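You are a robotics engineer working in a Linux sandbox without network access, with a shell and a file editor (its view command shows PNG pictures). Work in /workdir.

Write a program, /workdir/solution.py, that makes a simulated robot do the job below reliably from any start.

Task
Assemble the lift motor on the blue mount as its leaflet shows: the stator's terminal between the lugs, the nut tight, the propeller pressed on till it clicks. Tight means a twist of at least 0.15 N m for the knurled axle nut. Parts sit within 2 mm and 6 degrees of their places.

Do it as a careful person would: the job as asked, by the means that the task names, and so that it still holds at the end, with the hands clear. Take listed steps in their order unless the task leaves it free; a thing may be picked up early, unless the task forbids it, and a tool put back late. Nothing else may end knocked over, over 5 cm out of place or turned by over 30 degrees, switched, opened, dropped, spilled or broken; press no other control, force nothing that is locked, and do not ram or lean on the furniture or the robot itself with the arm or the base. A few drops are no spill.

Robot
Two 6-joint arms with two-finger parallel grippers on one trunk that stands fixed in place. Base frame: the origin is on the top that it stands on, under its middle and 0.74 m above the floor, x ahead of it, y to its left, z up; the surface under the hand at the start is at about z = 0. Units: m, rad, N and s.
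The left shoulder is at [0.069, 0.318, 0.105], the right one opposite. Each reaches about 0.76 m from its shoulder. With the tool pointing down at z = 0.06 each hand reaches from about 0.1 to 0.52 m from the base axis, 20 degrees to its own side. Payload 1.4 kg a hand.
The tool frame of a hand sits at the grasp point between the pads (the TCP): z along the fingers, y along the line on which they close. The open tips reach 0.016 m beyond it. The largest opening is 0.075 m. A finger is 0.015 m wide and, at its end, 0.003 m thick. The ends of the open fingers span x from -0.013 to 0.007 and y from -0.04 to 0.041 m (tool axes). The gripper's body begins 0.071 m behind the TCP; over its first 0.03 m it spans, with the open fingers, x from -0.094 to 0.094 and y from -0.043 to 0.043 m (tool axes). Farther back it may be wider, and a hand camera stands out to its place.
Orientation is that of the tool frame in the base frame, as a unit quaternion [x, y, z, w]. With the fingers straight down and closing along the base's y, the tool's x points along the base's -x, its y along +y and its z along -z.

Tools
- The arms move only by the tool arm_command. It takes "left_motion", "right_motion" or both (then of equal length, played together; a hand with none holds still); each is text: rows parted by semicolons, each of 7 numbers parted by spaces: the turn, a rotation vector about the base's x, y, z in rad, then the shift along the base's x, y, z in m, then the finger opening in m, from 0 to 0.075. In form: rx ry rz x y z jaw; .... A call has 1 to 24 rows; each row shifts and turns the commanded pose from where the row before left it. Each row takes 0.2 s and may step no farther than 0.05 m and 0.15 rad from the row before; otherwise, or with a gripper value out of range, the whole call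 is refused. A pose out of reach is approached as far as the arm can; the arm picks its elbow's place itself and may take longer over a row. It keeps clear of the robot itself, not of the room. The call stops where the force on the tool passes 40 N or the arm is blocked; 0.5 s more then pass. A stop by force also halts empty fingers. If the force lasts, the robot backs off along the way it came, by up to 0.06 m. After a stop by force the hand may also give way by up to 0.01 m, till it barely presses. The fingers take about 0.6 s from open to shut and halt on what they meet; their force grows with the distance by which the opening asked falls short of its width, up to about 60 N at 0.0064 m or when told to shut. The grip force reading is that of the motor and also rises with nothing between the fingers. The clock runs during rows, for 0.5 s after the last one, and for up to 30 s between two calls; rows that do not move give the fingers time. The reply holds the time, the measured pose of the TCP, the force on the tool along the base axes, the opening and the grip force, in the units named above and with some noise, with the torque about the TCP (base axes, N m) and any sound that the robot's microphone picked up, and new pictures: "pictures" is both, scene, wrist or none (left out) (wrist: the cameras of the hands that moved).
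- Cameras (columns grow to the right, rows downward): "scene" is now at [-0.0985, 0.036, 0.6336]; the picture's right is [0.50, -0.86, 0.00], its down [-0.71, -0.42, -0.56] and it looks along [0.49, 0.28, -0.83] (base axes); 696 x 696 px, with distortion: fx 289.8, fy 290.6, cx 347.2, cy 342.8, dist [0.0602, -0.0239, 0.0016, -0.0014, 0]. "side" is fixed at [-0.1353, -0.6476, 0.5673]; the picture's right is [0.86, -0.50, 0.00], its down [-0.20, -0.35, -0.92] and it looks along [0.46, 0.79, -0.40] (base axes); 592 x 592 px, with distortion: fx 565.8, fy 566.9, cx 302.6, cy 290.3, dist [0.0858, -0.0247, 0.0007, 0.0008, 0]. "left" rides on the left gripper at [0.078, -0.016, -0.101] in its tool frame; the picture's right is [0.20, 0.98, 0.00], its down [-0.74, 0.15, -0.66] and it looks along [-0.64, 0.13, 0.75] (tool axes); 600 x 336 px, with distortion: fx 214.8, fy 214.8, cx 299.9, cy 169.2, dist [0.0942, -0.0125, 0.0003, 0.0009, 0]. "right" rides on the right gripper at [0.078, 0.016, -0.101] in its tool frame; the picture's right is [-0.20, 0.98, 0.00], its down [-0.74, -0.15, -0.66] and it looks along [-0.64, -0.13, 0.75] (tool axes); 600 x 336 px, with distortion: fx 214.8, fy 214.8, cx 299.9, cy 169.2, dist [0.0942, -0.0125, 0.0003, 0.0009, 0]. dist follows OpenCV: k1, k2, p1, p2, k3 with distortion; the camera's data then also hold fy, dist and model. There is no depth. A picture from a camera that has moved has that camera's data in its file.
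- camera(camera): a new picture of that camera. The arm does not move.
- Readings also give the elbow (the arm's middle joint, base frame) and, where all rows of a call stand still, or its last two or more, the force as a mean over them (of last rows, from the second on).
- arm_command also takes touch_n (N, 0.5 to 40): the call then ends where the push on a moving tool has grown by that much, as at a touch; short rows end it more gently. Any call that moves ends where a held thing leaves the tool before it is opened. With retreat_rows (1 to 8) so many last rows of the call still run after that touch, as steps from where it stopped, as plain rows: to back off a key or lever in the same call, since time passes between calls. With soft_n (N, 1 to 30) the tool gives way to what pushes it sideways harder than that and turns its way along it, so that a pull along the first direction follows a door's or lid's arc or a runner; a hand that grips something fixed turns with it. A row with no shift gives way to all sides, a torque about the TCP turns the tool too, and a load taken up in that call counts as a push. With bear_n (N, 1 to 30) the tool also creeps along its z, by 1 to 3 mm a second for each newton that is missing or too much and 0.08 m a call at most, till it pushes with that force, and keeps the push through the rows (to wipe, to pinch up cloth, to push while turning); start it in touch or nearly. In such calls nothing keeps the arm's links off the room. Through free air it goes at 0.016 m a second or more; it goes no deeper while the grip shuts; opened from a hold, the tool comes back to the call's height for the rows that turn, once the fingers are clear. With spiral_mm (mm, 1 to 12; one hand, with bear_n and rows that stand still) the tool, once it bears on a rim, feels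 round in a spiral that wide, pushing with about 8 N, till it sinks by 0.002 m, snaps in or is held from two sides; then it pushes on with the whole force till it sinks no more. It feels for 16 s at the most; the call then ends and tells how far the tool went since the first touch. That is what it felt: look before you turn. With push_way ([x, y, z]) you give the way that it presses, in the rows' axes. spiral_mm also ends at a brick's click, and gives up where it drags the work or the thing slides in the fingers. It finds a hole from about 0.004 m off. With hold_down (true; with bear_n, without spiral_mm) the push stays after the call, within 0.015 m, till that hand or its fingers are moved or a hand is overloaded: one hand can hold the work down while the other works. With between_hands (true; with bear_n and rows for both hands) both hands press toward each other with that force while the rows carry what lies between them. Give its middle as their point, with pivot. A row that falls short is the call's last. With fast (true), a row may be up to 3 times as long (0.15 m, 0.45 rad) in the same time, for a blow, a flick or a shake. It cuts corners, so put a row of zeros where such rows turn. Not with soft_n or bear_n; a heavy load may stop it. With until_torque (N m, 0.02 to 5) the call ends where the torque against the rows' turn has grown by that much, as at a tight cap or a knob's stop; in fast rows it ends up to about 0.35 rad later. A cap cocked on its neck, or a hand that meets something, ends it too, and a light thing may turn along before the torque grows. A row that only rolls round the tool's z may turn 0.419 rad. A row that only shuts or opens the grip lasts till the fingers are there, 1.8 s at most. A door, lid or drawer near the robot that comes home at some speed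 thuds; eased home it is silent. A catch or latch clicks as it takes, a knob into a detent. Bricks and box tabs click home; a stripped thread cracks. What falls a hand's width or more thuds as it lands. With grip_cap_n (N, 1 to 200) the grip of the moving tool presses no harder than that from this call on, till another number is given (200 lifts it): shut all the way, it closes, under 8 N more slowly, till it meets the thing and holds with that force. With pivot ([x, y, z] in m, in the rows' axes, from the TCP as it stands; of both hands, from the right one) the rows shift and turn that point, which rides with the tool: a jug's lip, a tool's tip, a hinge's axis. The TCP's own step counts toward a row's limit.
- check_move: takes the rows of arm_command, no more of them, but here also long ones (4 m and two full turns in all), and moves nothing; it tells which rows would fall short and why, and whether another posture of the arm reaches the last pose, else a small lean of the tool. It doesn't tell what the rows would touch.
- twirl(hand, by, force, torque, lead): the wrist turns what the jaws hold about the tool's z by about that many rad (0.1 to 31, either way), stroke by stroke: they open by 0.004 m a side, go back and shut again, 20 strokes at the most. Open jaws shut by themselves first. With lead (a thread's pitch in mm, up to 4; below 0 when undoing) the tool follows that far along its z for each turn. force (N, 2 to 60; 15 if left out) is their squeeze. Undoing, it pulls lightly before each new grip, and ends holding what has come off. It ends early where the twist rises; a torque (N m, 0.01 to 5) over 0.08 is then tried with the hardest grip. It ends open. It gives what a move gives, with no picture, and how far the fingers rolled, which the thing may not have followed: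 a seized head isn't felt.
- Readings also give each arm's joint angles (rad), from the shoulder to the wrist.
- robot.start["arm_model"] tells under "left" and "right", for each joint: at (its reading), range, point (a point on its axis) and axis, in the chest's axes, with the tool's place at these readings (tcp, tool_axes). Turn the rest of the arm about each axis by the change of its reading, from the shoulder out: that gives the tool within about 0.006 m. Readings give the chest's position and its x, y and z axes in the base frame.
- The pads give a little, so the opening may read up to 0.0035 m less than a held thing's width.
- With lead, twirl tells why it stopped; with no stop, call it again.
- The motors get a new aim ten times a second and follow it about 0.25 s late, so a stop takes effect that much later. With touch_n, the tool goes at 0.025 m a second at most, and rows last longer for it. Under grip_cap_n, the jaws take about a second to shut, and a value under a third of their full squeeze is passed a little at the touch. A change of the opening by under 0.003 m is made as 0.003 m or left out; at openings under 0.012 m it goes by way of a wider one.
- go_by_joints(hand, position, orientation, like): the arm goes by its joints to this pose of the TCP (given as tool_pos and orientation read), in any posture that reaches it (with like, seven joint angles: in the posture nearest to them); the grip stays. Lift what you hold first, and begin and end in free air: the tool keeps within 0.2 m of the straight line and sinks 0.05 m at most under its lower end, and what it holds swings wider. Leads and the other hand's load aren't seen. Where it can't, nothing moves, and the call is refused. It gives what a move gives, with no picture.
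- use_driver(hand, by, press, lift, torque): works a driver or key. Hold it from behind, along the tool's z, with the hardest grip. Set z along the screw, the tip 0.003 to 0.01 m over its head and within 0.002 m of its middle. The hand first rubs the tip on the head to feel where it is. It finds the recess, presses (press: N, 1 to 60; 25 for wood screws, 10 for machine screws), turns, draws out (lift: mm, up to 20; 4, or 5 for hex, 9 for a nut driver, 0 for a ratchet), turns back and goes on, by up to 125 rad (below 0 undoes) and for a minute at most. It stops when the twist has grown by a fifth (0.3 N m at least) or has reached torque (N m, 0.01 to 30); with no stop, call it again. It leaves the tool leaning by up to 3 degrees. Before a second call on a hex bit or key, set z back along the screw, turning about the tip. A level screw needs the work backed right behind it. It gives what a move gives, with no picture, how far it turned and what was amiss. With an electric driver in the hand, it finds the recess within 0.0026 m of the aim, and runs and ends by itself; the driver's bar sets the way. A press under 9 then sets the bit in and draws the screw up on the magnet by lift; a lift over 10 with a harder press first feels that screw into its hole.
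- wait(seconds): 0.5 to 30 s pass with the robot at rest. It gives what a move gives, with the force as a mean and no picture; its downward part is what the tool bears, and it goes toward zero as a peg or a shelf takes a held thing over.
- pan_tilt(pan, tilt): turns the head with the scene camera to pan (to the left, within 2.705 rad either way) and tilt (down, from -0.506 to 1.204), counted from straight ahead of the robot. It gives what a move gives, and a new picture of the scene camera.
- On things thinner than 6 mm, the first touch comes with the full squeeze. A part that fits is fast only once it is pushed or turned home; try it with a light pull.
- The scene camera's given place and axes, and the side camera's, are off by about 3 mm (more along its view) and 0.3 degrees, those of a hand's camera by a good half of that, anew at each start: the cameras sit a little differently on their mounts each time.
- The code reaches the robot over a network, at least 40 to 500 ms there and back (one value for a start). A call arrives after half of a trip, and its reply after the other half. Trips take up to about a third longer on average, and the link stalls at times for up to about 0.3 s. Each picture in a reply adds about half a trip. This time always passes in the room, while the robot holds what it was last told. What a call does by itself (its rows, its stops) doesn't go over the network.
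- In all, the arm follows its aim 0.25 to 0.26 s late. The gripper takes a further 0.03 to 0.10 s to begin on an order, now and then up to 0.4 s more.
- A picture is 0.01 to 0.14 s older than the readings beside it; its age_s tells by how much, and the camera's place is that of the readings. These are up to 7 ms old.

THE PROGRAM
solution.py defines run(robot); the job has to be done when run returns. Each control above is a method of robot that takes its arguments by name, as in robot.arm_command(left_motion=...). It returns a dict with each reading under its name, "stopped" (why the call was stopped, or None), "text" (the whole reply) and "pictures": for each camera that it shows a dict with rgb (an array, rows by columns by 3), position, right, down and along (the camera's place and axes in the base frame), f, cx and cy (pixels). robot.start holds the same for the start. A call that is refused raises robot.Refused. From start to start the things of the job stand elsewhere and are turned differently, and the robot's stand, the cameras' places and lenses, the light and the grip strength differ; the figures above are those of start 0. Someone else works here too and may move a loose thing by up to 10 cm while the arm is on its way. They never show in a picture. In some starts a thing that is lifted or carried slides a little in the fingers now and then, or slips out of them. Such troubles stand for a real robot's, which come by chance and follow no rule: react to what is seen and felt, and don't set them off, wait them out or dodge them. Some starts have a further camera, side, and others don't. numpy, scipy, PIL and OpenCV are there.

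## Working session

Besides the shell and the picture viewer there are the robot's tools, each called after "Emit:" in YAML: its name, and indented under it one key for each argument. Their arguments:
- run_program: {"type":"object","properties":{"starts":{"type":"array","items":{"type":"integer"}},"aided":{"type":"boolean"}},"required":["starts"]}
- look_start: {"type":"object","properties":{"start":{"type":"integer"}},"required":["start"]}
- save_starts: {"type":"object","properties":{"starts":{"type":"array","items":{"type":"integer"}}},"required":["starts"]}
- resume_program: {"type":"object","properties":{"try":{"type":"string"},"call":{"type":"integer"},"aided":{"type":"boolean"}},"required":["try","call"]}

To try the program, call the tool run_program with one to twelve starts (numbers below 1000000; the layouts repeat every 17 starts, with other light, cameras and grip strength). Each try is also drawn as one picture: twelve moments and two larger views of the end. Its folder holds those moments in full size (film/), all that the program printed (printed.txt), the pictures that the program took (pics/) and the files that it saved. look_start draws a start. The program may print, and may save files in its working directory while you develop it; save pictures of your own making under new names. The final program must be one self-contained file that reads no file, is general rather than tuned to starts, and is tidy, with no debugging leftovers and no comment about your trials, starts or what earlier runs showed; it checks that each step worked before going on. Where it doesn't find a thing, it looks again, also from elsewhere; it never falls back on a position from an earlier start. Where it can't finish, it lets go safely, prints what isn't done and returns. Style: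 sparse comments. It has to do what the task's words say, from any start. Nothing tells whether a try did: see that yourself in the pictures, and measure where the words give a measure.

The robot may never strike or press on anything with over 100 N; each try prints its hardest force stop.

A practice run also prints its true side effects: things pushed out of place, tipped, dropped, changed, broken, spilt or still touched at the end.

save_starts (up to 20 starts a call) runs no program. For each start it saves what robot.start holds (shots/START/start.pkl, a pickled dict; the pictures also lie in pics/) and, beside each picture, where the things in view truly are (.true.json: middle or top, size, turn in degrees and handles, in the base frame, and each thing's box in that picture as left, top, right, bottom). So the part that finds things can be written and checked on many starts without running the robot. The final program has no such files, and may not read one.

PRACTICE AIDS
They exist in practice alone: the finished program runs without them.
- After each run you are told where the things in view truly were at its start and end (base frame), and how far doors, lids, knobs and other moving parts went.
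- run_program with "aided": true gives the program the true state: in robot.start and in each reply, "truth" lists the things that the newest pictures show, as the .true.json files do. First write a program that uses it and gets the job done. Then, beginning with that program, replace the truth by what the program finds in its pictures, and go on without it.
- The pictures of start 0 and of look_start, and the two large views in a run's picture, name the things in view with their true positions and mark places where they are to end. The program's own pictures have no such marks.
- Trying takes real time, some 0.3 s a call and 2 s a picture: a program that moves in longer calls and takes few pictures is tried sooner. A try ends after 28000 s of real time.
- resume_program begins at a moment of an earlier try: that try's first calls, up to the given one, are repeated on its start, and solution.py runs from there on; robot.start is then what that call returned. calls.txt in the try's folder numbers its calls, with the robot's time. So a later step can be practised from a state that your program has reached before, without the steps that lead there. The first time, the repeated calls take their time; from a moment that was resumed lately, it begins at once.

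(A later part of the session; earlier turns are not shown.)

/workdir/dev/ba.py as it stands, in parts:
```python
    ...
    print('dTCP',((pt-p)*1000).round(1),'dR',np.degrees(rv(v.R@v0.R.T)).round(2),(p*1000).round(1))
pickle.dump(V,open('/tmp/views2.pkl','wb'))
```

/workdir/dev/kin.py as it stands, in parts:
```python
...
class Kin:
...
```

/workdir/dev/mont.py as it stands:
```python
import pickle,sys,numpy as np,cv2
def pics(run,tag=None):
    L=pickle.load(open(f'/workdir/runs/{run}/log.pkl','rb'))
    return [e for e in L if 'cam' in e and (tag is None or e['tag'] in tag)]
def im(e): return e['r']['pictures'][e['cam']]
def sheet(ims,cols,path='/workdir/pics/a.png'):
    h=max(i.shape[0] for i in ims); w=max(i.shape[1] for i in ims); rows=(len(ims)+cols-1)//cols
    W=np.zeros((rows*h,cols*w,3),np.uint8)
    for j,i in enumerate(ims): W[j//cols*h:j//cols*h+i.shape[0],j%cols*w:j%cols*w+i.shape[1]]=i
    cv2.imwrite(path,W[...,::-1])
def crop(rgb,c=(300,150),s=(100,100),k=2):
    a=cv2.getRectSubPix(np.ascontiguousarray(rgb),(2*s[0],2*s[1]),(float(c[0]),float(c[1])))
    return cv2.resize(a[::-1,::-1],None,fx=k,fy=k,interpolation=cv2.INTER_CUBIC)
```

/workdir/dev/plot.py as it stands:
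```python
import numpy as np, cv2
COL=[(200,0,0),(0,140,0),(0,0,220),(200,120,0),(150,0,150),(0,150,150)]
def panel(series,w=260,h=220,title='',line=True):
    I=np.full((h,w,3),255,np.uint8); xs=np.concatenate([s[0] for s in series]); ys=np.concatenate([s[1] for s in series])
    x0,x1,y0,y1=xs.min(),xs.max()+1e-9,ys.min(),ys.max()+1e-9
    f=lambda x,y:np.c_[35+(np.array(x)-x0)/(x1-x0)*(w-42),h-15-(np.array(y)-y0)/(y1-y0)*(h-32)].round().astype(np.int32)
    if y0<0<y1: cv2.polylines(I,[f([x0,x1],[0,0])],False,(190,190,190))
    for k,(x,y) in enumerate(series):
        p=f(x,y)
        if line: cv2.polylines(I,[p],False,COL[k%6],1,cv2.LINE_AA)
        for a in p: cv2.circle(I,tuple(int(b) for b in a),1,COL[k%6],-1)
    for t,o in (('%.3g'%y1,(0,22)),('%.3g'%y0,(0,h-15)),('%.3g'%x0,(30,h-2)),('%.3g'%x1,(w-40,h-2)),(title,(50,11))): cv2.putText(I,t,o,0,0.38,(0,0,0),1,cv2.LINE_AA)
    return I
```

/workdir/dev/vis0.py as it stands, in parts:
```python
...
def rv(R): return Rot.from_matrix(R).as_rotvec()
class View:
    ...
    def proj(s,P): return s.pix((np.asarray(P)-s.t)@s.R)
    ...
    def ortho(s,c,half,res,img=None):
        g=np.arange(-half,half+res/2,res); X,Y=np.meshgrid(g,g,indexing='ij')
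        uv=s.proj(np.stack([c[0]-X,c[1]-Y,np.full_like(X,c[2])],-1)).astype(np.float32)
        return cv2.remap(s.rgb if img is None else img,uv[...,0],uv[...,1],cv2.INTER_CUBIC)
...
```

View /workdir/pics/a.png

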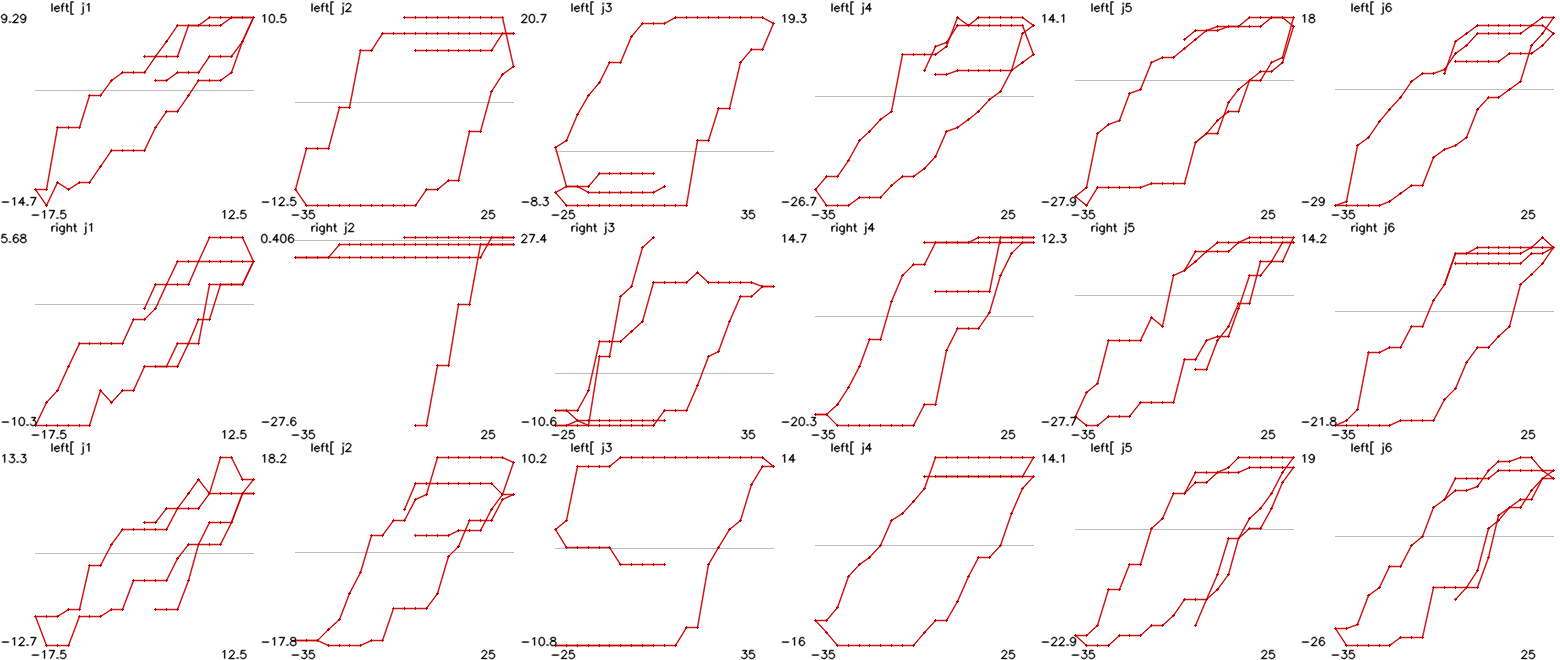

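```bash
cd /workdir/dev
cat > /tmp/t.py <<'EOF'
import sys; sys.path.insert(0,'/workdir/dev')
from vis0 import *; from mont import *
V=pickle.load(open('/tmp/views2.pkl','rb')); M=np.array([0.367,0.045,0])
ims=[]
for i in (7,8,9,6):
    v=V[i]; d=(M-v.t)*[1,1,0]; d/=np.linalg.norm(d); a=np.cross(d,[0,0,1])
    res=0.0001; X,Z=np.meshgrid(np.arange(-0.02,0.02,res),np.arange(0.08,0.018,-res))
    uv=v.proj(M+X[...,None]*a+Z[...,None]*[0,0,1]).astype(np.float32)
    I=cv2.remap(v.rgb,uv[...,0],uv[...,1],cv2.INTER_LANCZOS4)
    for z in range(20,80,5): cv2.line(I,(0,int((80-z)*10)),(12,int((80-z)*10)),(255,255,0)); cv2.putText(I,str(z),(14,int((80-z)*10)+4),0,0.4,(255,255,0))
    for x in range(0,400,10): cv2.line(I,(x,0),(x,10 if x%50==0 else 4),(255,255,0))
    print(i,v.t-M)
    ims.append(I)
o=[]
for i,z in ((4,0.033),(3,0.033),(1,0.033),(2,0.033)):
    I=V[i].ortho(M+[-0.016,0,z],0.04,0.0002)[:400,:400].copy()
    for x in range(0,400,25): cv2.line(I,(x,0),(x,10),(255,255,0)); cv2.line(I,(0,x+20),(10,x+20),(255,255,0))
    o.append(I)
cv2.imwrite('/workdir/pics/a.png',np.vstack([np.hstack(ims),np.hstack(o)])[...,::-1])
EOF
python3 /tmp/t.py
```

```text
7 [-0.1134  0.0472  0.1545]
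8 [-0.1227 -0.0295  0.1662]
9 [-0.0363  0.1055  0.1659]
6 [-0.103   0.0363  0.1831]
```

View /workdir/pics/a.png

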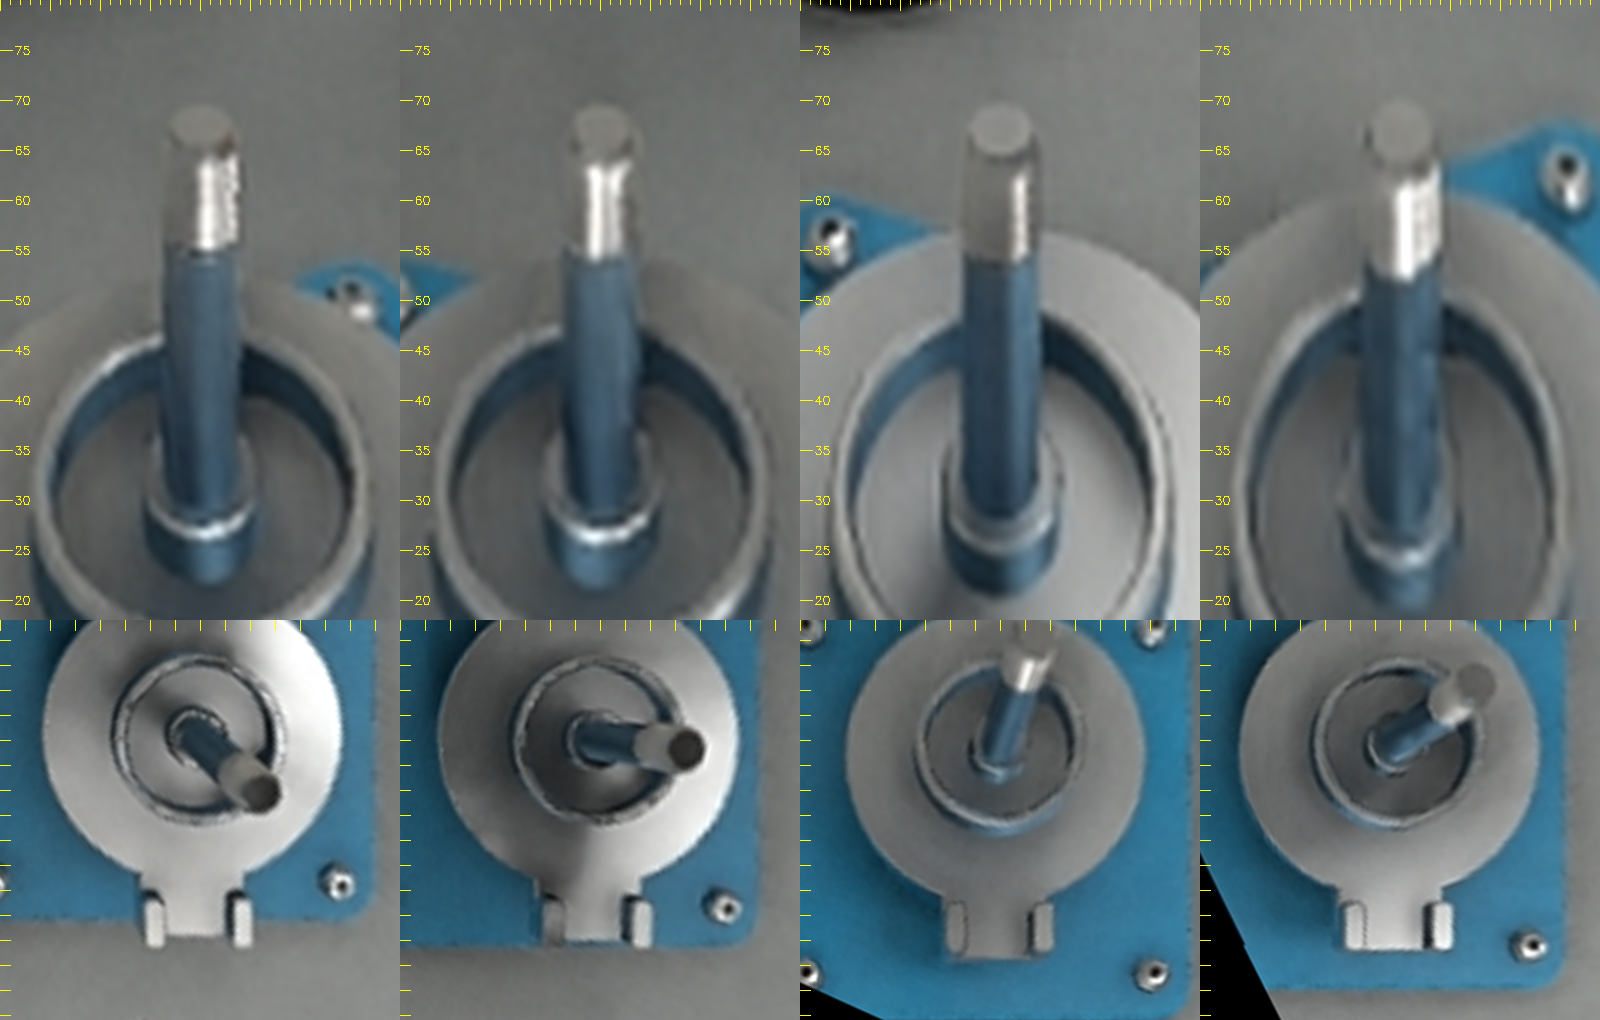

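```bash
cd /workdir/dev
cat > /tmp/t.py <<'EOF'
import sys; sys.path.insert(0,'/workdir/dev')
from vis0 import *; from mont import *
ims=[]
for side in ('left','right'):
  for i in range(17):
    s=pickle.load(open(f'/workdir/shots/{i}/start.pkl','rb')); K=Kin(s,side); v=View(s['pictures'][side])
    t=K.R0.T@(v.t-K.p0); R=K.R0.T@v.R
    if i<6: print(side,i,t*1000,np.degrees(rv(R)).round(2),v.rgb.shape,v.K[0,0],v.K[:2,2],v.dist[:2])
    if side=='left' and i<12 or side=='right' and i<4:
        I=cv2.resize(v.rgb[100:220,190:420],None,fx=1.7,fy=1.7,interpolation=cv2.INTER_CUBIC)
        for P in ([0,0.0375,0.016],[0,-0.0375,0.016],[0,0.0375,0],[0,-0.0375,0]):
            u=(v.proj(K.p0+K.R0@P)-[190,100]+0.5)*1.7-0.5; cv2.circle(I,tuple(int(round(a)) for a in u),2,(255,255,0),-1)
        ims.append(I)
sheet(ims,4)
s=pickle.load(open(f'/workdir/shots/2/start.pkl','rb'))
cv2.imwrite('/workdir/pics/b.png',np.hstack([cv2.resize(im(pics('004_start1',['leaf'])[0])['rgb'][110:336,120:520],None,fx=2.5,fy=2.5,interpolation=cv2.INTER_CUBIC)])[...,::-1])
EOF
python3 /tmp/t.py
```

```text
left 0 [  77.3244  -16.0725 -101.3272] [-34.35 -27.95  74.66] (336, 600, 3) 214.8 [299.9 169.2] [ 0.0942 -0.0125]
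left 1 [  77.4364  -16.308  -101.2904] [-34.36 -28.02  74.62] (336, 600, 3) 214.8 [299.9 169.2] [ 0.0942 -0.0125]
left 2 [  77.7939  -16.2108 -100.9889] [-34.29 -27.9   74.63] (336, 600, 3) 214.8 [299.9 169.2] [ 0.0942 -0.0125]
left 3 [  77.6005  -15.5053 -101.1142] [-34.25 -27.98  74.74] (336, 600, 3) 214.8 [299.9 169.2] [ 0.0942 -0.0125]
left 4 [  77.2298  -16.0596 -101.1821] [-34.31 -27.93  74.69] (336, 600, 3) 214.8 [299.9 169.2] [ 0.0942 -0.0125]
left 5 [  77.3377  -16.2838 -101.1841] [-34.37 -27.89  74.75] (336, 600, 3) 214.8 [299.9 169.2] [ 0.0942 -0.0125]
right 0 [ 77.4086  15.5094 -99.9479] [-29.49 -36.25  96.77] (336, 600, 3) 214.8 [299.9 169.2] [ 0.0942 -0.0125]
right 1 [  77.8943   15.5252 -100.0635] [-29.54 -36.3   96.75] (336, 600, 3) 214.8 [299.9 169.2] [ 0.0942 -0.0125]
right 2 [  78.0148   16.4193 -100.1062] [-29.44 -36.18  96.72] (336, 600, 3) 214.8 [299.9 169.2] [ 0.0942 -0.0125]
right 3 [ 77.0536  16.2464 -99.8849] [-29.4  -36.3   96.85] (336, 600, 3) 214.8 [299.9 169.2] [ 0.0942 -0.0125]
right 4 [ 76.937   15.5383 -99.7907] [-29.45 -36.22  96.8 ] (336, 600, 3) 214.8 [299.9 169.2] [ 0.0942 -0.0125]
right 5 [  78.0495   16.123  -100.0645] [-29.49 -36.15  96.86] (336, 600, 3) 214.8 [299.9 169.2] [ 0.0942 -0.0125]
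```

View /workdir/pics/a.png

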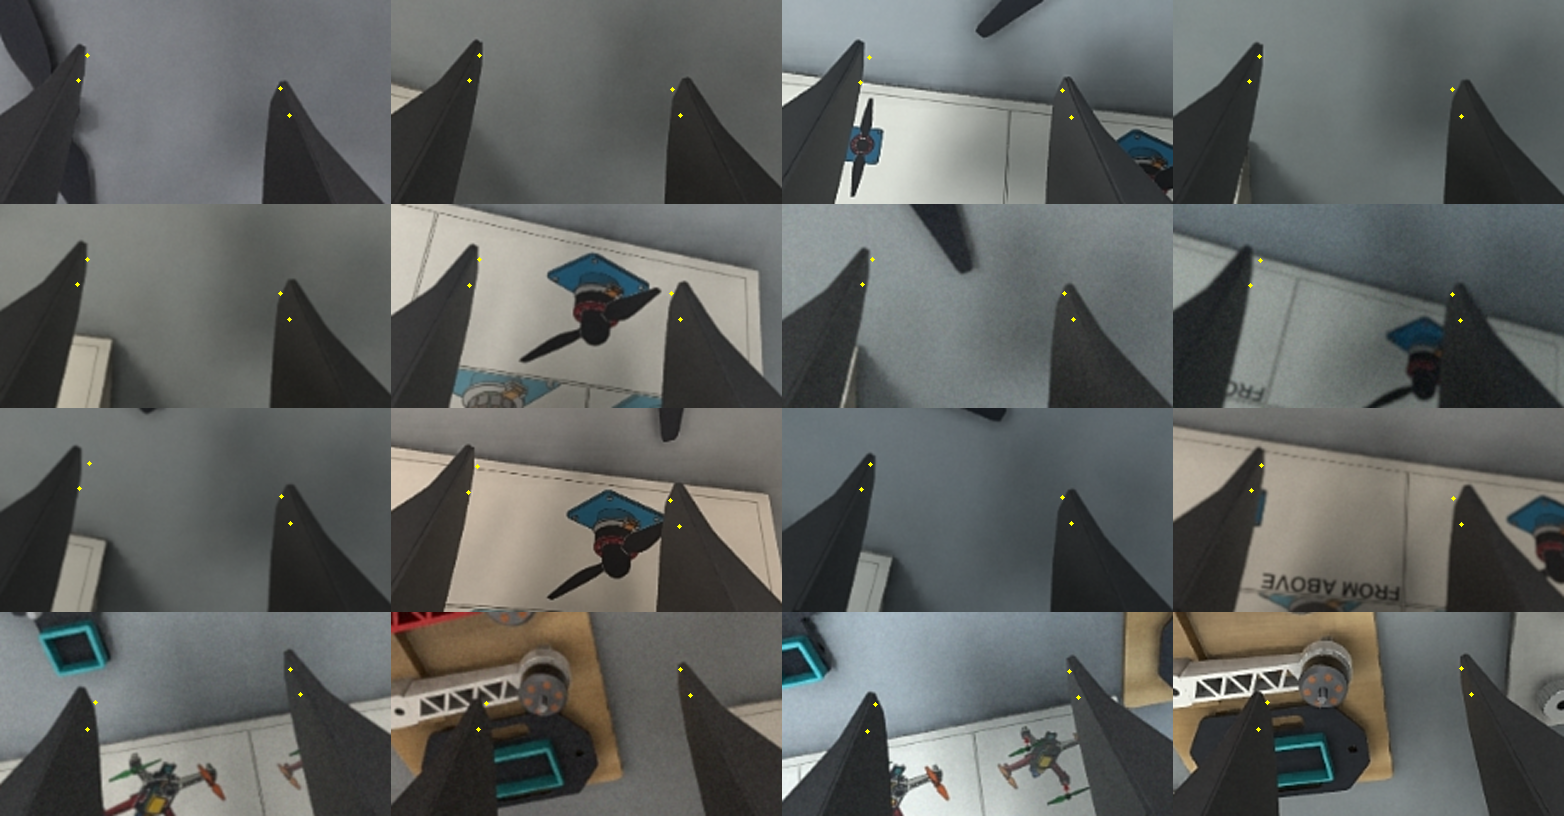

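```bash
cd /workdir/dev; cat > p1_core.py <<'EOF'
"""Assemble the lift motor: bearing, spacer, bearing, stator, bell, nut, propeller."""
import cv2
import numpy as np
from scipy.ndimage import map_coordinates
from scipy.spatial.transform import Rotation

UP = np.array([0.0, 0.0, 1.0])
DOWN = np.diag([-1.0, 1.0, -1.0])
OPEN = 0.075
norm = np.linalg.norm


class Trouble(Exception):
    pass


def rot(vector):
    return cv2.Rodrigues(np.asarray(vector, float))[0]


def rotvec(matrix):
    return Rotation.from_matrix(matrix).as_rotvec()


def wrap(angle, period=2 * np.pi):
    return (angle + period / 2) % period - period / 2


def flat(angle):
    return np.stack([np.cos(angle), np.sin(angle), 0 * angle], -1)


def bearing_of(vector):
    return np.arctan2(vector[1], vector[0])


def attitude(heading, pitch):
    """Tool axes: the camera faces `heading` and the fingers lean that way by `pitch`."""
    return rot(heading * UP) @ rot([0, -pitch, 0]) @ DOWN


def sample(image, uv):
    return map_coordinates(image, [uv[..., 1], uv[..., 0]], order=1, mode="nearest")


def blur(image, sigma):
    return cv2.GaussianBlur(image, (0, 0), sigma)


class Chain:
    """Kinematics of one arm."""

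    def __init__(self, start, side):
        model = start["arm_model"][side]
        self.used = [i for i, axis in enumerate(model["axis"]) if norm(axis) > 0.5]
        chest = np.array(start["chest position"])
        self.at = np.array(model["at"])[self.used]
        self.limits = np.array(model["range"])[self.used]
        self.points = np.array(model["point"])[self.used] + chest
        axes = np.array(model["axis"])[self.used]
        self.axes = axes / norm(axes, axis=1)[:, None]
        self.tcp = np.array(model["tcp"]) + chest
        self.tool = Rotation.from_matrix(np.array(model["tool_axes"]).T).as_matrix()

    def links(self, q):
        R, t, axes, points = np.eye(3), np.zeros(3), [], []
        for axis, point, angle in zip(self.axes, self.points, q - self.at):
            axes.append(R @ axis)
            points.append(R @ point + t)
            R = R @ rot(axis * angle)
            t = points[-1] - R @ point
        return R @ self.tcp + t, R @ self.tool, np.array(axes), np.array(points)

    def pose(self, q):
        return self.links(q)[:2]

    def jacobian(self, q, point=None):
        p, _, axes, points = self.links(q)
        return np.vstack([np.cross(axes, (p if point is None else point) - points).T, axes.T])

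    def solve(self, p, R, q):
        for _ in range(30):
            here, turned, axes, points = self.links(q)
            miss = np.r_[p - here, rotvec(R @ turned.T)]
            if np.abs(miss).max() < 3e-5:
                return q
            J = np.vstack([np.cross(axes, here - points).T, axes.T])
            step = np.linalg.solve(J.T @ J + 1e-5 * np.eye(6), J.T @ miss)
            q = q + step * min(1.0, 0.5 / np.abs(step).max())
        return None

    def loads(self, q):
        """Rough gravity torque on each joint, in N m."""
        p, _, axes, points = self.links(q)
        masses = [(2, 1.4, (points[1] + points[2]) / 2), (3, 1.0, (points[2] + 2 * points[3]) / 3),
                  (5, 0.9, (points[5] + p) / 2 + (points[5] - p) * 0.4)]
        torque = np.zeros(6)
        for n, mass, centre in masses:
            torque[:n] += (np.cross(centre - points[:n], -9.81 * mass * UP) * axes[:n]).sum(1)
        return torque


class View:
    """A picture and the camera that took it."""

    def __init__(self, picture):
        self.rgb = picture["rgb"]
        self.t = np.array(picture["position"], float)
        axes = np.array([picture["right"], picture["down"], picture["along"]]).T
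        self.R = Rotation.from_matrix(axes).as_matrix()
        self.K = np.array([[picture["f"], 0, picture["cx"]],
                           [0, picture.get("fy", picture["f"]), picture["cy"]], [0, 0, 1]])
        self.dist = np.array(picture.get("dist", np.zeros(5)), float)
        self.cache = {}

    def project(self, points):
        local = (np.asarray(points) - self.t) @ self.R
        depth = np.maximum(local[..., 2], 1e-3)
        x, y = local[..., 0] / depth, local[..., 1] / depth
        r2 = np.minimum(x * x + y * y, 3.0)
        k1, k2, p1, p2, k3 = self.dist
        gain = 1 + r2 * (k1 + r2 * (k2 + r2 * k3))
        u = x * gain + 2 * p1 * x * y + p2 * (r2 + 2 * x * x)
        v = y * gain + p1 * (r2 + 2 * y * y) + 2 * p2 * x * y
        return np.stack([u * self.K[0, 0] + self.K[0, 2], v * self.K[1, 1] + self.K[1, 2]], -1)

    def rays(self, uv):
        plain = cv2.undistortPoints(np.array(uv, float).reshape(-1, 1, 2), self.K, self.dist).reshape(-1, 2)
        return np.c_[plain, np.ones(len(plain))] @ self.R.T

    def ground(self, uv, z):
        rays = self.rays(uv)
        return self.t + rays * ((z - self.t[2]) / np.minimum(rays[:, 2:], -1e-3))

    def inside(self, uv, margin=4):
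        height, width = self.rgb.shape[:2]
        return ((uv[..., 0] > margin) & (uv[..., 0] < width - 1 - margin)
                & (uv[..., 1] > margin) & (uv[..., 1] < height - 1 - margin))
EOF
cat > p2_arm.py <<'EOF'


class Arm:
    """One arm. Poses are true ones: the readings plus joint errors learnt from the mount."""

    def __init__(self, robot, side):
        self.robot, self.side = robot, side
        self.chain = Chain(robot.start, side)
        self.base = self.chain.points[0] * [1, 1, 0]
        self.reply = robot.start
        self.jaw = OPEN
        self.command = self.q
        self.bias = np.zeros(6)
        self.offsets = np.zeros(6)
        self.flex = np.zeros(6)
        view = View(robot.start["pictures"][side])
        self.lens_R = self.chain.tool.T @ view.R
        self.lens_t = self.chain.tool.T @ (view.t - self.chain.tcp)

    def reading(self, name):
        return np.array(self.reply[f"{self.side}_{name}"])

    @property
    def q(self):
        return self.reading("joint angles")[self.chain.used]

    @property
    def gap(self):
        return float(self.reading("finger_gap"))

    def bent(self, q):
        return q + self.offsets + self.flex * self.chain.loads(q)

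    def pose(self, q=None):
        return self.chain.pose(self.bent(self.q if q is None else q))

    def outward(self, p):
        return bearing_of(p - self.base)

    def solve(self, p, R, seed=None):
        """Motor angles for a true pose, or None if it is out of reach."""
        if seed is None:
            seed = self.chain.at.copy()
            seed[0] += self.chain.axes[0, 2] * wrap(self.outward(p) - self.outward(self.chain.tcp))
            seed[5] = self.chain.axes[5, 2] * wrap(bearing_of(np.cross(R[:, 1], UP)) - self.outward(p))
        true = self.chain.solve(p, R, seed)
        if true is None:
            return None
        q = true - (self.bent(true) - true)
        return q if self.slack(q) > 0 else None

    def slack(self, q):
        low, high = self.chain.limits.T
        return min((q - low).min() - 0.05, (high - q).min() - 0.05, q[2] - 0.25)

    def lean(self, p, R, seed=None):
        """Like solve, but lets the fingers lean outward as far as it takes."""
        axis = np.cross(flat(self.outward(p)), UP)
        for angle in np.arange(0, 1.0, 0.04):
            q = self.solve(p, rot(axis * angle) @ R, seed)
            if q is not None:
                return q
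        raise Trouble(f"the {self.side} arm can't reach {p.round(3)}")

    def band(self, q):
        """How far each joint trails its command through friction."""
        shoulder = 0.004 + 0.003 * abs(self.chain.loads(q)[1])
        return np.array([0.0045, shoulder, 0.020, 0.013, 0.013, 0.012])

    def send(self, commands, **options):
        rows = []
        p0, R0 = self.chain.pose(self.command)
        for command in commands:
            p1, R1 = self.chain.pose(command)
            turn, shift = rotvec(R1 @ R0.T), p1 - p0
            n = int(max(norm(turn) / 0.148, norm(shift) / 0.049)) + 1
            rows += [" ".join(f"{v:.6f}" for v in [*turn / n, *shift / n, self.jaw])] * n
            p0, R0 = p1, R1
        for i in range(0, len(rows), 24):
            self.reply = self.robot.arm_command(**{self.side + "_motion": "; ".join(rows[i:i + 24])}, **options)
            if self.reply["stopped"] or "out of reach" in self.reply["text"]:
                self.command = self.q
                return False
        self.command = commands[-1]
        return True

    def follow(self, path, rest=1, free=True, **options):
        """Run through motor angles, leading each joint by its friction."""
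        start = last = self.q
        lead = np.clip((self.command - start - self.bias) / self.band(start), -1, 1)
        commands = []
        for q in path:
            lead = np.where(np.abs(q - last) > 4e-4, np.sign(q - last), lead * 0.5)
            commands.append(q + self.bias + lead * self.band(q))
            last = q
        done = self.send(commands + commands[-1:] * rest, **options)
        if done and free:
            moved = (np.abs(lead) == 1) & (lead * (self.q - start) > -0.002)
            self.bias += np.where(moved, np.clip(last - self.q, -0.02, 0.02) * 0.6, 0)
        return done

    def line(self, p, R, step=0.03):
        """Motor angles along a path that curves round the arm's base."""
        p0, R0 = self.pose()
        a0, a1 = self.outward(p0), self.outward(p)
        r0, r1 = norm((p0 - self.base)[:2]), norm((p - self.base)[:2])
        rolls, tilts = [], []
        for angle, axes in ((a0, R0), (a1, R)):
            heading = bearing_of(np.cross(axes[:, 1], UP))
            rolls.append(wrap(heading - angle))
            tilts.append(rotvec(rot(-heading * UP) @ axes @ DOWN))
        swing = wrap(a1 - a0)
        length = norm([swing * (r0 + r1) / 2, r1 - r0, p[2] - p0[2]])
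        turn = abs(swing + rolls[1] - rolls[0]) + norm(tilts[1] - tilts[0])
        n = int(max(length / step, turn / 0.13)) + 1
        path, q = [], self.q
        for s in np.arange(1, n + 1) / n:
            angle = a0 + s * swing
            point = self.base + flat(angle) * (r0 + s * (r1 - r0)) + UP * (p0[2] + s * (p[2] - p0[2]))
            heading = angle + rolls[0] + s * (rolls[1] - rolls[0])
            q = self.lean(point, rot(heading * UP) @ rot(tilts[0] + s * (tilts[1] - tilts[0])) @ DOWN, q)
            path.append(q)
        return path

    def move(self, p, R, step=0.03, **options):
        return self.follow(self.line(np.asarray(p, float), R, step), **options)

    def look(self):
        view = View(self.robot.camera(camera=self.side)["pictures"][self.side])
        tool_R = view.R @ self.lens_R.T
        view.q = self.chain.solve(view.t - tool_R @ self.lens_t, tool_R, self.q)
        return view
EOF
cat > dbg.py <<'EOF'


import pickle
np.set_printoptions(precision=4, suppress=True, linewidth=170)
LOG = []
TAG = ['']
class Spy:
    def __init__(s, robot): s.r = robot; s.start = robot.start; s.Refused = robot.Refused
    def __getattr__(s, name):
        f = getattr(s.r, name)
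        def call(**kw):
            r = f(**kw)
            e = dict(call=name, kw=kw, r=r, tag=TAG[0])
            if name == 'camera': e['cam'] = kw['camera']
            if name == 'pan_tilt': e['cam'] = 'scene'
            LOG.append(e)
            x = [l for l in r['text'].split('\n') if not l.startswith(('left_', 'right_', 'clock', 'chest', 'head', 'left joints', 'right joints', 'stops so', 'taken'))]
            if x: print('   !', len(LOG), name, x)
            return r
        return call
def dump(robot): pickle.dump([dict(call='start', r=robot.start)] + LOG, open('log.pkl', 'wb'))
def truth(r, name): return [t for t in r['truth'] if name in t['name'] and 'leaf' not in t['name']]
EOF
cat > e4.py <<'EOF'
def mount_xy(robot):
    v=View(robot.start['pictures']['scene']); hsv=cv2.cvtColor(v.rgb,cv2.COLOR_RGB2HSV)
    m=((hsv[...,0]>90)&(hsv[...,0]<110)&(hsv[...,1]>150)&(hsv[...,2]>70)).astype(np.uint8)
    n,lab,st,c=cv2.connectedComponentsWithStats(cv2.morphologyEx(m,cv2.MORPH_CLOSE,np.ones((5,5))))
    for k in range(1,n):
        if st[k,4]>150:
            y,x=np.nonzero(lab==k); P=v.ground(np.c_[x,y],0.006); r=cv2.minAreaRect((P[:,:2]*1000).astype(np.float32))
            if 0.1<P[:,0].mean()<0.6 and min(r[1])>80: return np.r_[np.array(r[0])/1000,0]
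def run(robot):
  robot=Spy(robot)
  try:
    M=mount_xy(robot); print(M)
    arms=[Arm(robot,'left'),Arm(robot,'right')]
    def go(A,p,h,pitch,tag):
        TAG[0]=tag; path=A.line(np.array(p),attitude(h,pitch)); A.follow(path,rest=2)
        print(tag,((A.q-path[-1])*1000).round(),((A.pose()[0]-A.pose(path[-1])[0])*1000).round(1),(A.bias*1000).round()); A.look()
    def hop(A,p,h,pitch,tag):
        p0,R0=A.pose(); A.move([*p0[:2],0.125],R0); A.move([*p[:2],0.125],attitude(h,pitch)); go(A,p,h,pitch,tag)
    for A in arms:
        a=A.outward(M)
        if norm(M-A.base)<0.5:
            for roll,pitch in ((0,0.05),(0.9,0.1),(1.6,0.1),(0,0.3),(-0.8,0.1),(-1.6,0.1)):
                go(A,M+[0,0,0.118]+flat(a+roll)*0.015,a+roll,pitch,'mount')
            for r,da in ((0.15,0),(0.22,0),(0.3,0),(0.3,0.5),(0.3,-0.5),(0.46,0.0)):
                p=A.base+flat(a+da)*r+[0,0,0.13]; d=M-p
                if norm(d[:2])<0.02: continue
                h=bearing_of(d+flat(a)*0.1)
                go(A,p,h,float(np.clip(np.arctan2(norm(d[:2])+0.08,0.22)-0.55,0,0.5)) if r<norm(M-A.base) else 0,'far')
        for name in ('ball','spacer','stator','nut','bell','propeller'):
            th=truth(robot.start,name)[0]; c=np.array(th['centre'])
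            if min(arms,key=lambda B:norm((c-B.base)[:2])) is not A: continue
            a=A.outward(c); top=th['foot_top_z'][1]
            hop(A,[*c[:2],top+0.05],a,0.25,name)
            go(A,[*c[:2],top+0.032],a,0.25,name)
            go(A,[*c[:2],top+0.04],a+0.9,0.2,name)
            go(A,[*c[:2],top+0.04],a-0.7,0.3,name)
        p0,R0=A.pose(); A.move([*p0[:2],0.125],R0)
        A.move(A.base+[0.25,0.1*np.sign(A.base[1]),0.14],attitude(0,0.2))
    L,Rr=arms; TAG[0]='finger'
    L.move([0.27,0.06,0.14],attitude(0,0)); Rr.move([0.27,-0.11,0.15],attitude(np.pi/2,0.8)); Rr.look(); robot.camera(camera='scene')
  finally: dump(robot)
EOF
cat p1_core.py p2_arm.py dbg.py e4.py > ../solution.py; python3 -c "
exec(open('/workdir/solution.py').read())
import time
s=pickle.load(open('/workdir/shots/1/start.pkl','rb'))
class R: start=s
for side in ('left','right'):
  A=Arm(R,side)
  for r in (0.2,0.38,0.45):
    for roll in (0,1.5,-1.9):
      t=time.time(); q=A.lean(A.base+flat(0.3)*r+[0,0,0.11],attitude(0.3+roll,0.35)); print(q, A.chain.loads(q).round(1), '%.3f'%(time.time()-t))
"
```

```text
[-0.3    -0.4432  2.2251  1.0096  1.5707 -0.0001] [ 0.   1.3  4.2  0.3 -0.   0. ] 0.002
[-0.2213 -0.2782  2.1033  1.3194  1.9207  1.5791] [ 0.   2.   3.9 -0.  -0.1  0. ] 0.001
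[-0.3724 -0.2138  2.0581  1.4389  1.2496 -1.9955] [ 0.   2.3  3.7 -0.1  0.1  0. ] 0.001
[-0.3     0.256   1.5929  0.9427  1.5707 -0.0001] [ 0.   5.9  4.2  0.3 -0.   0. ] 0.001
[-0.2586  0.4145  1.3622  1.3542  1.9206  1.5394] [ 0.   6.6  3.9  0.  -0.1  0. ] 0.001
[-0.3393  0.4434  1.3214  1.4675  1.2435 -1.9611] [ 0.   6.7  3.8 -0.1  0.1  0. ] 0.002
[-0.3     0.5478  1.1819  1.0618  1.5707 -0.0001] [ 0.   7.7  4.2  0.3 -0.   0. ] 0.001
[-0.2645  0.7042  0.9119  1.4726  1.9219  1.5331] [ 0.   8.2  3.9  0.1 -0.1  0. ] 0.002
[-0.3347  0.6325  1.0353  1.4432  1.2389 -1.9564] [0.  7.9 3.9 0.  0.1 0. ] 0.005
[ 0.3002 -0.443   2.2248  1.0096  1.5708  0.0001] [0.  1.3 4.2 0.3 0.  0. ] 0.001
[ 0.222  -0.2784  2.1033  1.3194  1.2207 -1.5786] [ 0.   2.   3.9 -0.   0.1  0. ] 0.001
[ 0.372  -0.2141  2.0582  1.439   1.892   1.9948] [ 0.   2.3  3.7 -0.1 -0.1  0. ] 0.001
[0.3001 0.2563 1.5925 0.9427 1.5708 0.0001] [0.  5.9 4.2 0.3 0.  0. ] 0.001
[ 0.259   0.4143  1.3624  1.354   1.2209 -1.5391] [0.  6.6 3.9 0.  0.1 0. ] 0.001
[0.3391 0.4431 1.3219 1.4672 1.898  1.9607] [ 0.   6.7  3.8 -0.1 -0.1  0. ] 0.002
[0.3001 0.5481 1.1815 1.0619 1.5708 0.    ] [0.  7.7 4.2 0.3 0.  0. ] 0.001
[ 0.2649  0.7039  0.9126  1.4721  1.2196 -1.5329] [0.  8.2 3.9 0.1 0.1 0. ] 0.002
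[0.3346 0.6321 1.0361 1.4427 1.9025 1.9561] [ 0.   7.9  3.9  0.  -0.1  0. ] 0.005
```

```bash
cd /workdir/dev; sed -i 's/shoulder = 0.004 + 0.003 \*/shoulder = 0.009 + 0.0022 */' p2_arm.py; cat p1_core.py p2_arm.py dbg.py e4.py > ../solution.py
```

```text
(no output)
```

Emit:
run_program:
  starts: [8,2]
  aided: true

```text
start 8: the program ran to its end; ended at 156 s after 114 calls; force stops 0; side effects: none; picture: runs/006_start8/film.png
truly, at the start (base frame, m): ball bearing middle [0.301, -0.105, 0.022], turned 104.0 degrees; ball bearing middle [0.359, -0.091, 0.022], turned 104.0 degrees; brass bearing spacer middle [0.314, -0.159, 0.023], turned 104.0 degrees; copper-wound stator middle [0.394, -0.161, 0.019], turned -76.0 degrees; rotor bell middle [0.212, -0.003, 0.014], turned 10.0 degrees; knurled axle nut middle [0.492, -0.149, 0.018], turned 104.0 degrees; spinner propeller middle [0.319, 0.183, 0.02], turned 132.0 degrees; red motor arm middle [0.374, -0.37, 0.039], turned 90.0 degrees; white motor arm middle [0.43, -0.37, 0.039], turned 90.0 degrees; white motor arm middle [0.318, -0.37, 0.039], turned 90.0 degrees; arm board middle [0.397, -0.37, 0.009], turned -90.0 degrees; top plate middle [0.512, -0.37, 0.023], turned 0.0 degrees; red motor arm middle [0.262, -0.37, 0.039], turned 90.0 degrees; motor parts board middle [0.399, -0.127, 0.012], turned -76.0 degrees; lift motor leaflet middle [0.646, 0.05, 0.133], turned -90.0 degrees; quadcopter hub plate middle [0.375, -0.67, 0.024], turned -90.0 degrees
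truly, at the end (base frame, m): ball bearing middle [0.301, -0.105, 0.022], turned 104.0 degrees; ball bearing middle [0.359, -0.091, 0.022], turned 104.0 degrees; brass bearing spacer middle [0.314, -0.159, 0.023], turned 104.0 degrees; copper-wound stator middle [0.394, -0.161, 0.019], turned -76.0 degrees; rotor bell middle [0.212, -0.003, 0.014], turned 10.0 degrees; knurled axle nut middle [0.492, -0.149, 0.018], turned 104.0 degrees; spinner propeller middle [0.319, 0.183, 0.02], turned 132.0 degrees; motor parts board middle [0.399, -0.127, 0.012], turned -76.0 degrees; red motor arm middle [0.262, -0.37, 0.039], turned 90.0 degrees; white motor arm middle [0.318, -0.37, 0.039], turned 90.0 degrees; red motor arm middle [0.374, -0.37, 0.039], turned 90.0 degrees; white motor arm middle [0.43, -0.37, 0.039], turned 90.0 degrees; arm board middle [0.397, -0.37, 0.009], turned -90.0 degrees; top plate middle [0.512, -0.37, 0.023], turned 0.0 degrees; lift motor leaflet middle [0.646, 0.05, 0.133], turned -90.0 degrees
0. -14.  19.   3.  -5.] [-2.2 -1.6  7.8] [ -2.   0.   0. -12.  -2.   3.]
mount [ -3.  -2.  14. -15.  -3.   0.] [ 1.6  0.3 -2.6] [ 0.  1. -8. -2. -2.  3.]
mount [-3. -2. -4.  2.  2.  1.] [ 1.5 -0.9  2.1] [ 2.  2. -6. -2. -2.  2.]
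mount [  5.  16. -21.   9.  -2.   2.] [-1.   3.1 -2. ] [-1.  2. -6. -8. -1.  1.]
mount [ -2.  15. -34.  11.  -4.   2.] [2.4 2.2 1.8] [ 0. -7. -6. -8. -1. -0.]
mount [  4.  26. -31.   4.  -1.   3.] [ 2.3  4.9 -3.4] [ -2.  -7.  -6. -10.  -1.  -2.]
far [ -7.   5.  -1. -27.  -2.   2.] [4.7 4.4 1.7] [ -2. -10.  -5. -10.   0.  -3.]
far [ -4.  -1. -10. -13.   7.   0.] [5.  2.5 4.3] [ 1. -9.  1. -3. -4. -3.]
far [-4.  3. -8.  1. -5. -2.] [1.6 1.1 1.4] [  3. -11.   6.  -3.  -2.  -3.]
far [-4.  6. -9.  1. -3. -0.] [0.9 2.  0.8] [  5. -11.   6.  -3.   0.  -3.]
far [ 12.  -1.  -0. -11.   9.  21.] [0.9 2.9 0.5] [ -2. -11.   6.  -3.  -5. -15.]
ball [-1. -5.  5.  1.  0.  3.] [-1.2 -1.1  0. ] [ -1. -16.   9.  -3.  -5. -10.]
ball [ 1.  6. -2.  5.  0.  0.] [-0.9 -0.3 -1.2] [ -2. -20.  10.  -5.  -5. -10.]
ball [ 2. -8.  4. -8.  3.  8.] [0.4 0.8 1.6] [ -3. -15.   8.  -1.  -7. -15.]
ball [-4.  1. -1.  5. -1.  1.] [-0.1 -1.5  0. ] [ -3. -15.   8.  -1.  -7. -15.]
spacer [-0.  1.  8.  6.  0. -7.] [-3.2 -2.2 -2.6] [ -5.  -7.  -6.   2.  -7. -15.]
spacer [-0.  7.  4. -3.  0.  2.] [-0.6 -0.3 -2.8] [ -5. -12.  -8.   4.  -7. -16.]
spacer [ -2.  -3. -14.   2.  -3.  -2.] [3.3 1.8 4.3] [ -4.  -9.  -0.   3.  -5. -15.]
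spacer [ -2.   9. -12.   9.   0.   2.] [1.4 0.1 0.6] [ -4.  -9.  -0.   3.  -5. -16.]
stator [-3.  7.  2.  3.  0. -9.] [-0.7 -1.9 -2.7] [ -4. -16.   7.  -2.  -5. -12.]
stator [ 0.  7. -7.  7.  0. -3.] [-0.  -0.2 -0.7] [ -4. -20.  11.  -6.  -5. -11.]
stator [ -1. -10.   8. -12.  -0.   7.] [1.  0.1 1.6] [ -3. -14.   6.   2.  -5. -15.]
stator [ 0.  0. -1.  6. -4. -4.] [-1.5  0.  -0. ] [ -3. -14.   6.   2.  -3. -12.]
nut [ 1. -8. 15.  1.  2. -5.] [-3.2 -1.3 -0.4] [ -6. -16.  18. -10.  -5. -15.]
nut [-1. -0. 16. -4. -2.  2.] [-2.7 -1.  -4.1] [ -5. -16.   9.  -7.  -4. -16.]
nut [ -2.  -7.   8. -13.  -2.   0.] [ 1.7 -0.1  0.9] [ -4. -12.   4.   1.  -3. -16.]
nut [  1.  11. -25.  20.   1.  -4.] [0.4 0.2 1.5] [ -4. -12.   4.   1.  -4. -14.]
bell [-1.  6.  4. -2.  2. -3.] [ 0.5 -1.2 -3. ] [ -5. -18.  12.  -5.  -4. -16.]
bell [ 3.  4.  2. -1.  0.  3.] [-1.1  0.  -1.5] [ -6. -20.  11.  -4.  -4. -18.]
bell [ -9. -11.   8.  -6.  -3.  -7.] [ 2.1 -1.3  1.7] [ -1. -14.   6.  -1.  -2. -14.]
bell [-6.  3. -7.  8.  1. -5.] [ 2.1 -1.1  1. ] [ -1. -14.   6.  -1.  -3. -11.]

start 2: the program crashed; ended at 30 s after 22 calls; force stops 0; side effects: none; picture: runs/006_start2/film.png
truly, at the start (base frame, m): ball bearing middle [0.206, 0.204, 0.022], turned 62.0 degrees; ball bearing middle [0.259, 0.176, 0.022], turned 62.0 degrees; brass bearing spacer middle [0.181, 0.156, 0.023], turned 62.0 degrees; copper-wound stator middle [0.248, 0.108, 0.019], turned 60.0 degrees; rotor bell middle [0.113, 0.04, 0.014], turned -107.0 degrees; knurled axle nut middle [0.352, 0.089, 0.018], turned -149.0 degrees; spinner propeller middle [0.318, 0.389, 0.02], turned 54.0 degrees; lift motor leaflet middle [0.579, 0.343, 0.133], turned -88.0 degrees; quadcopter hub plate middle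 [0.325, -0.42, 0.024], turned -90.0 degrees; white motor arm middle [0.38, -0.12, 0.039], turned 90.0 degrees; arm board middle [0.347, -0.12, 0.009], turned -90.0 degrees; top plate middle [0.462, -0.12, 0.023], turned 0.0 degrees; red motor arm middle [0.324, -0.12, 0.039], turned 90.0 degrees; quadcopter leaflet middle [0.596, -0.42, 0.133], turned -90.0 degrees; white motor arm middle [0.268, -0.12, 0.039], turned 90.0 degrees; motor parts board middle [0.265, 0.123, 0.012], turned -118.0 degrees
truly, at the end (base frame, m): ball bearing middle [0.206, 0.204, 0.022], turned 62.0 degrees; ball bearing middle [0.259, 0.176, 0.022], turned 62.0 degrees; brass bearing spacer middle [0.181, 0.156, 0.023], turned 62.0 degrees; copper-wound stator middle [0.248, 0.108, 0.019], turned 60.0 degrees; rotor bell middle [0.113, 0.04, 0.014], turned -107.0 degrees; knurled axle nut middle [0.352, 0.089, 0.018], turned -149.0 degrees; spinner propeller middle [0.353, 0.462, 0.02], turned 57.0 degrees; motor parts board middle [0.265, 0.123, 0.012], turned -118.0 degrees; quadcopter hub plate middle [0.325, -0.42, 0.024], turned -90.0 degrees; white motor arm middle [0.38, -0.12, 0.039], turned 90.0 degrees; arm board middle [0.347, -0.12, 0.009], turned -90.0 degrees; top plate middle [0.462, -0.12, 0.023], turned 0.0 degrees; red motor arm middle [0.324, -0.12, 0.039], turned 90.0 degrees; quadcopter leaflet middle [0.596, -0.42, 0.133], turned -90.0 degrees; white motor arm middle [0.268, -0.12, 0.039], turned 90.0 degrees; red motor arm middle [0.212, -0.12, 0.039], turned 90.0 degrees
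[0.3123 0.2966 0.    ]
mount [ 1. -7. 11. -5.  0. -3.] [-1.7  0.1 -1. ] [-0.  4. -7.  3. -0.  2.]
mount [6. 3. 0. 9. 3. 1.] [-2.2 -1.2 -0.6] [-4.  2. -7.  3. -2.  1.]
mount [ 1. -2.  1.  6.  2.  2.] [-1.8 -0.1  0.1] [-4.  4. -8. -1. -3.  0.]
mount [-3.  2. -3. -1. -2.  0.] [1.  0.6 0.4] [-2.  3. -6.  0. -2.  0.]
mount [-2.  9. -9.  6. -3. -4.] [ 1.2 -0.1 -0. ] [-1. -3. -1. -3. -2.  3.]
mount [-5. -2.  4.  6. -8. -2.] [-2.4  0.4 -0.5] [ 2. -1. -3. -7.  3.  4.]
far [-3. -6.  6. -4.  0. -2.] [-0.4  0.7 -0.6] [ 4.  2. -6. -5.  2.  5.]
far [ 3.  3. -6.  1.  0.  5.] [ 1.2 -0.8  0.6] [ 2.  0. -3. -5.  2.  2.]
far [ 1.  8. -6. -0.  0. -3.] [ 1.6 -0.  -0.9] [ 2. -4.  1. -5.  2.  4.]
far [  2. -14.  17. -12.   5.   7.] [-1.7 -0.4 -0.3] [ 1.  4. -9.  2.  2. -0.]
far [-1.  1. -1.  0. -5. -7.] [-0.1 -0.3  0.3] [ 2.  4. -9.  2.  2.  4.]
Traceback (most recent call last):
  File "solution.py", line 320, in run
    go(A,p,h,float(np.clip(np.arctan2(norm(d[:2])+0.08,0.22)-0.55,0,0.5)) if r<norm(M-A.base) else 0,'far')
    ~~^^^^^^^^^^^^^^^^^^^^^^^^^^^^^^^^^^^^^^^^^^^^^^^^^^^^^^^^^^^^^^^^^^^^^^^^^^^^^^^^^^^^^^^^^^^^^^^^^^^^^
  File "solution.py", line 307, in go
    TAG[0]=tag; path=A.line(np.array(p),attitude(h,pitch)); A.follow(path,rest=2)
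                     ~~~~~~^^^^^^^^^^^^^^^^^^^^^^^^^^^^^^^
  File "solution.py", line 259, in line
    q = self.lean(point, rot(heading * UP) @ rot(tilts[0] + s * (tilts[1] - tilts[0])) @ DOWN, q)
  File "solution.py", line 201, in lean
    raise Trouble(f"the {self.side} arm can't reach {p.round(3)}")
<run_path>.Trouble: the left arm can't reach [0.482 0.248 0.13 ]
```

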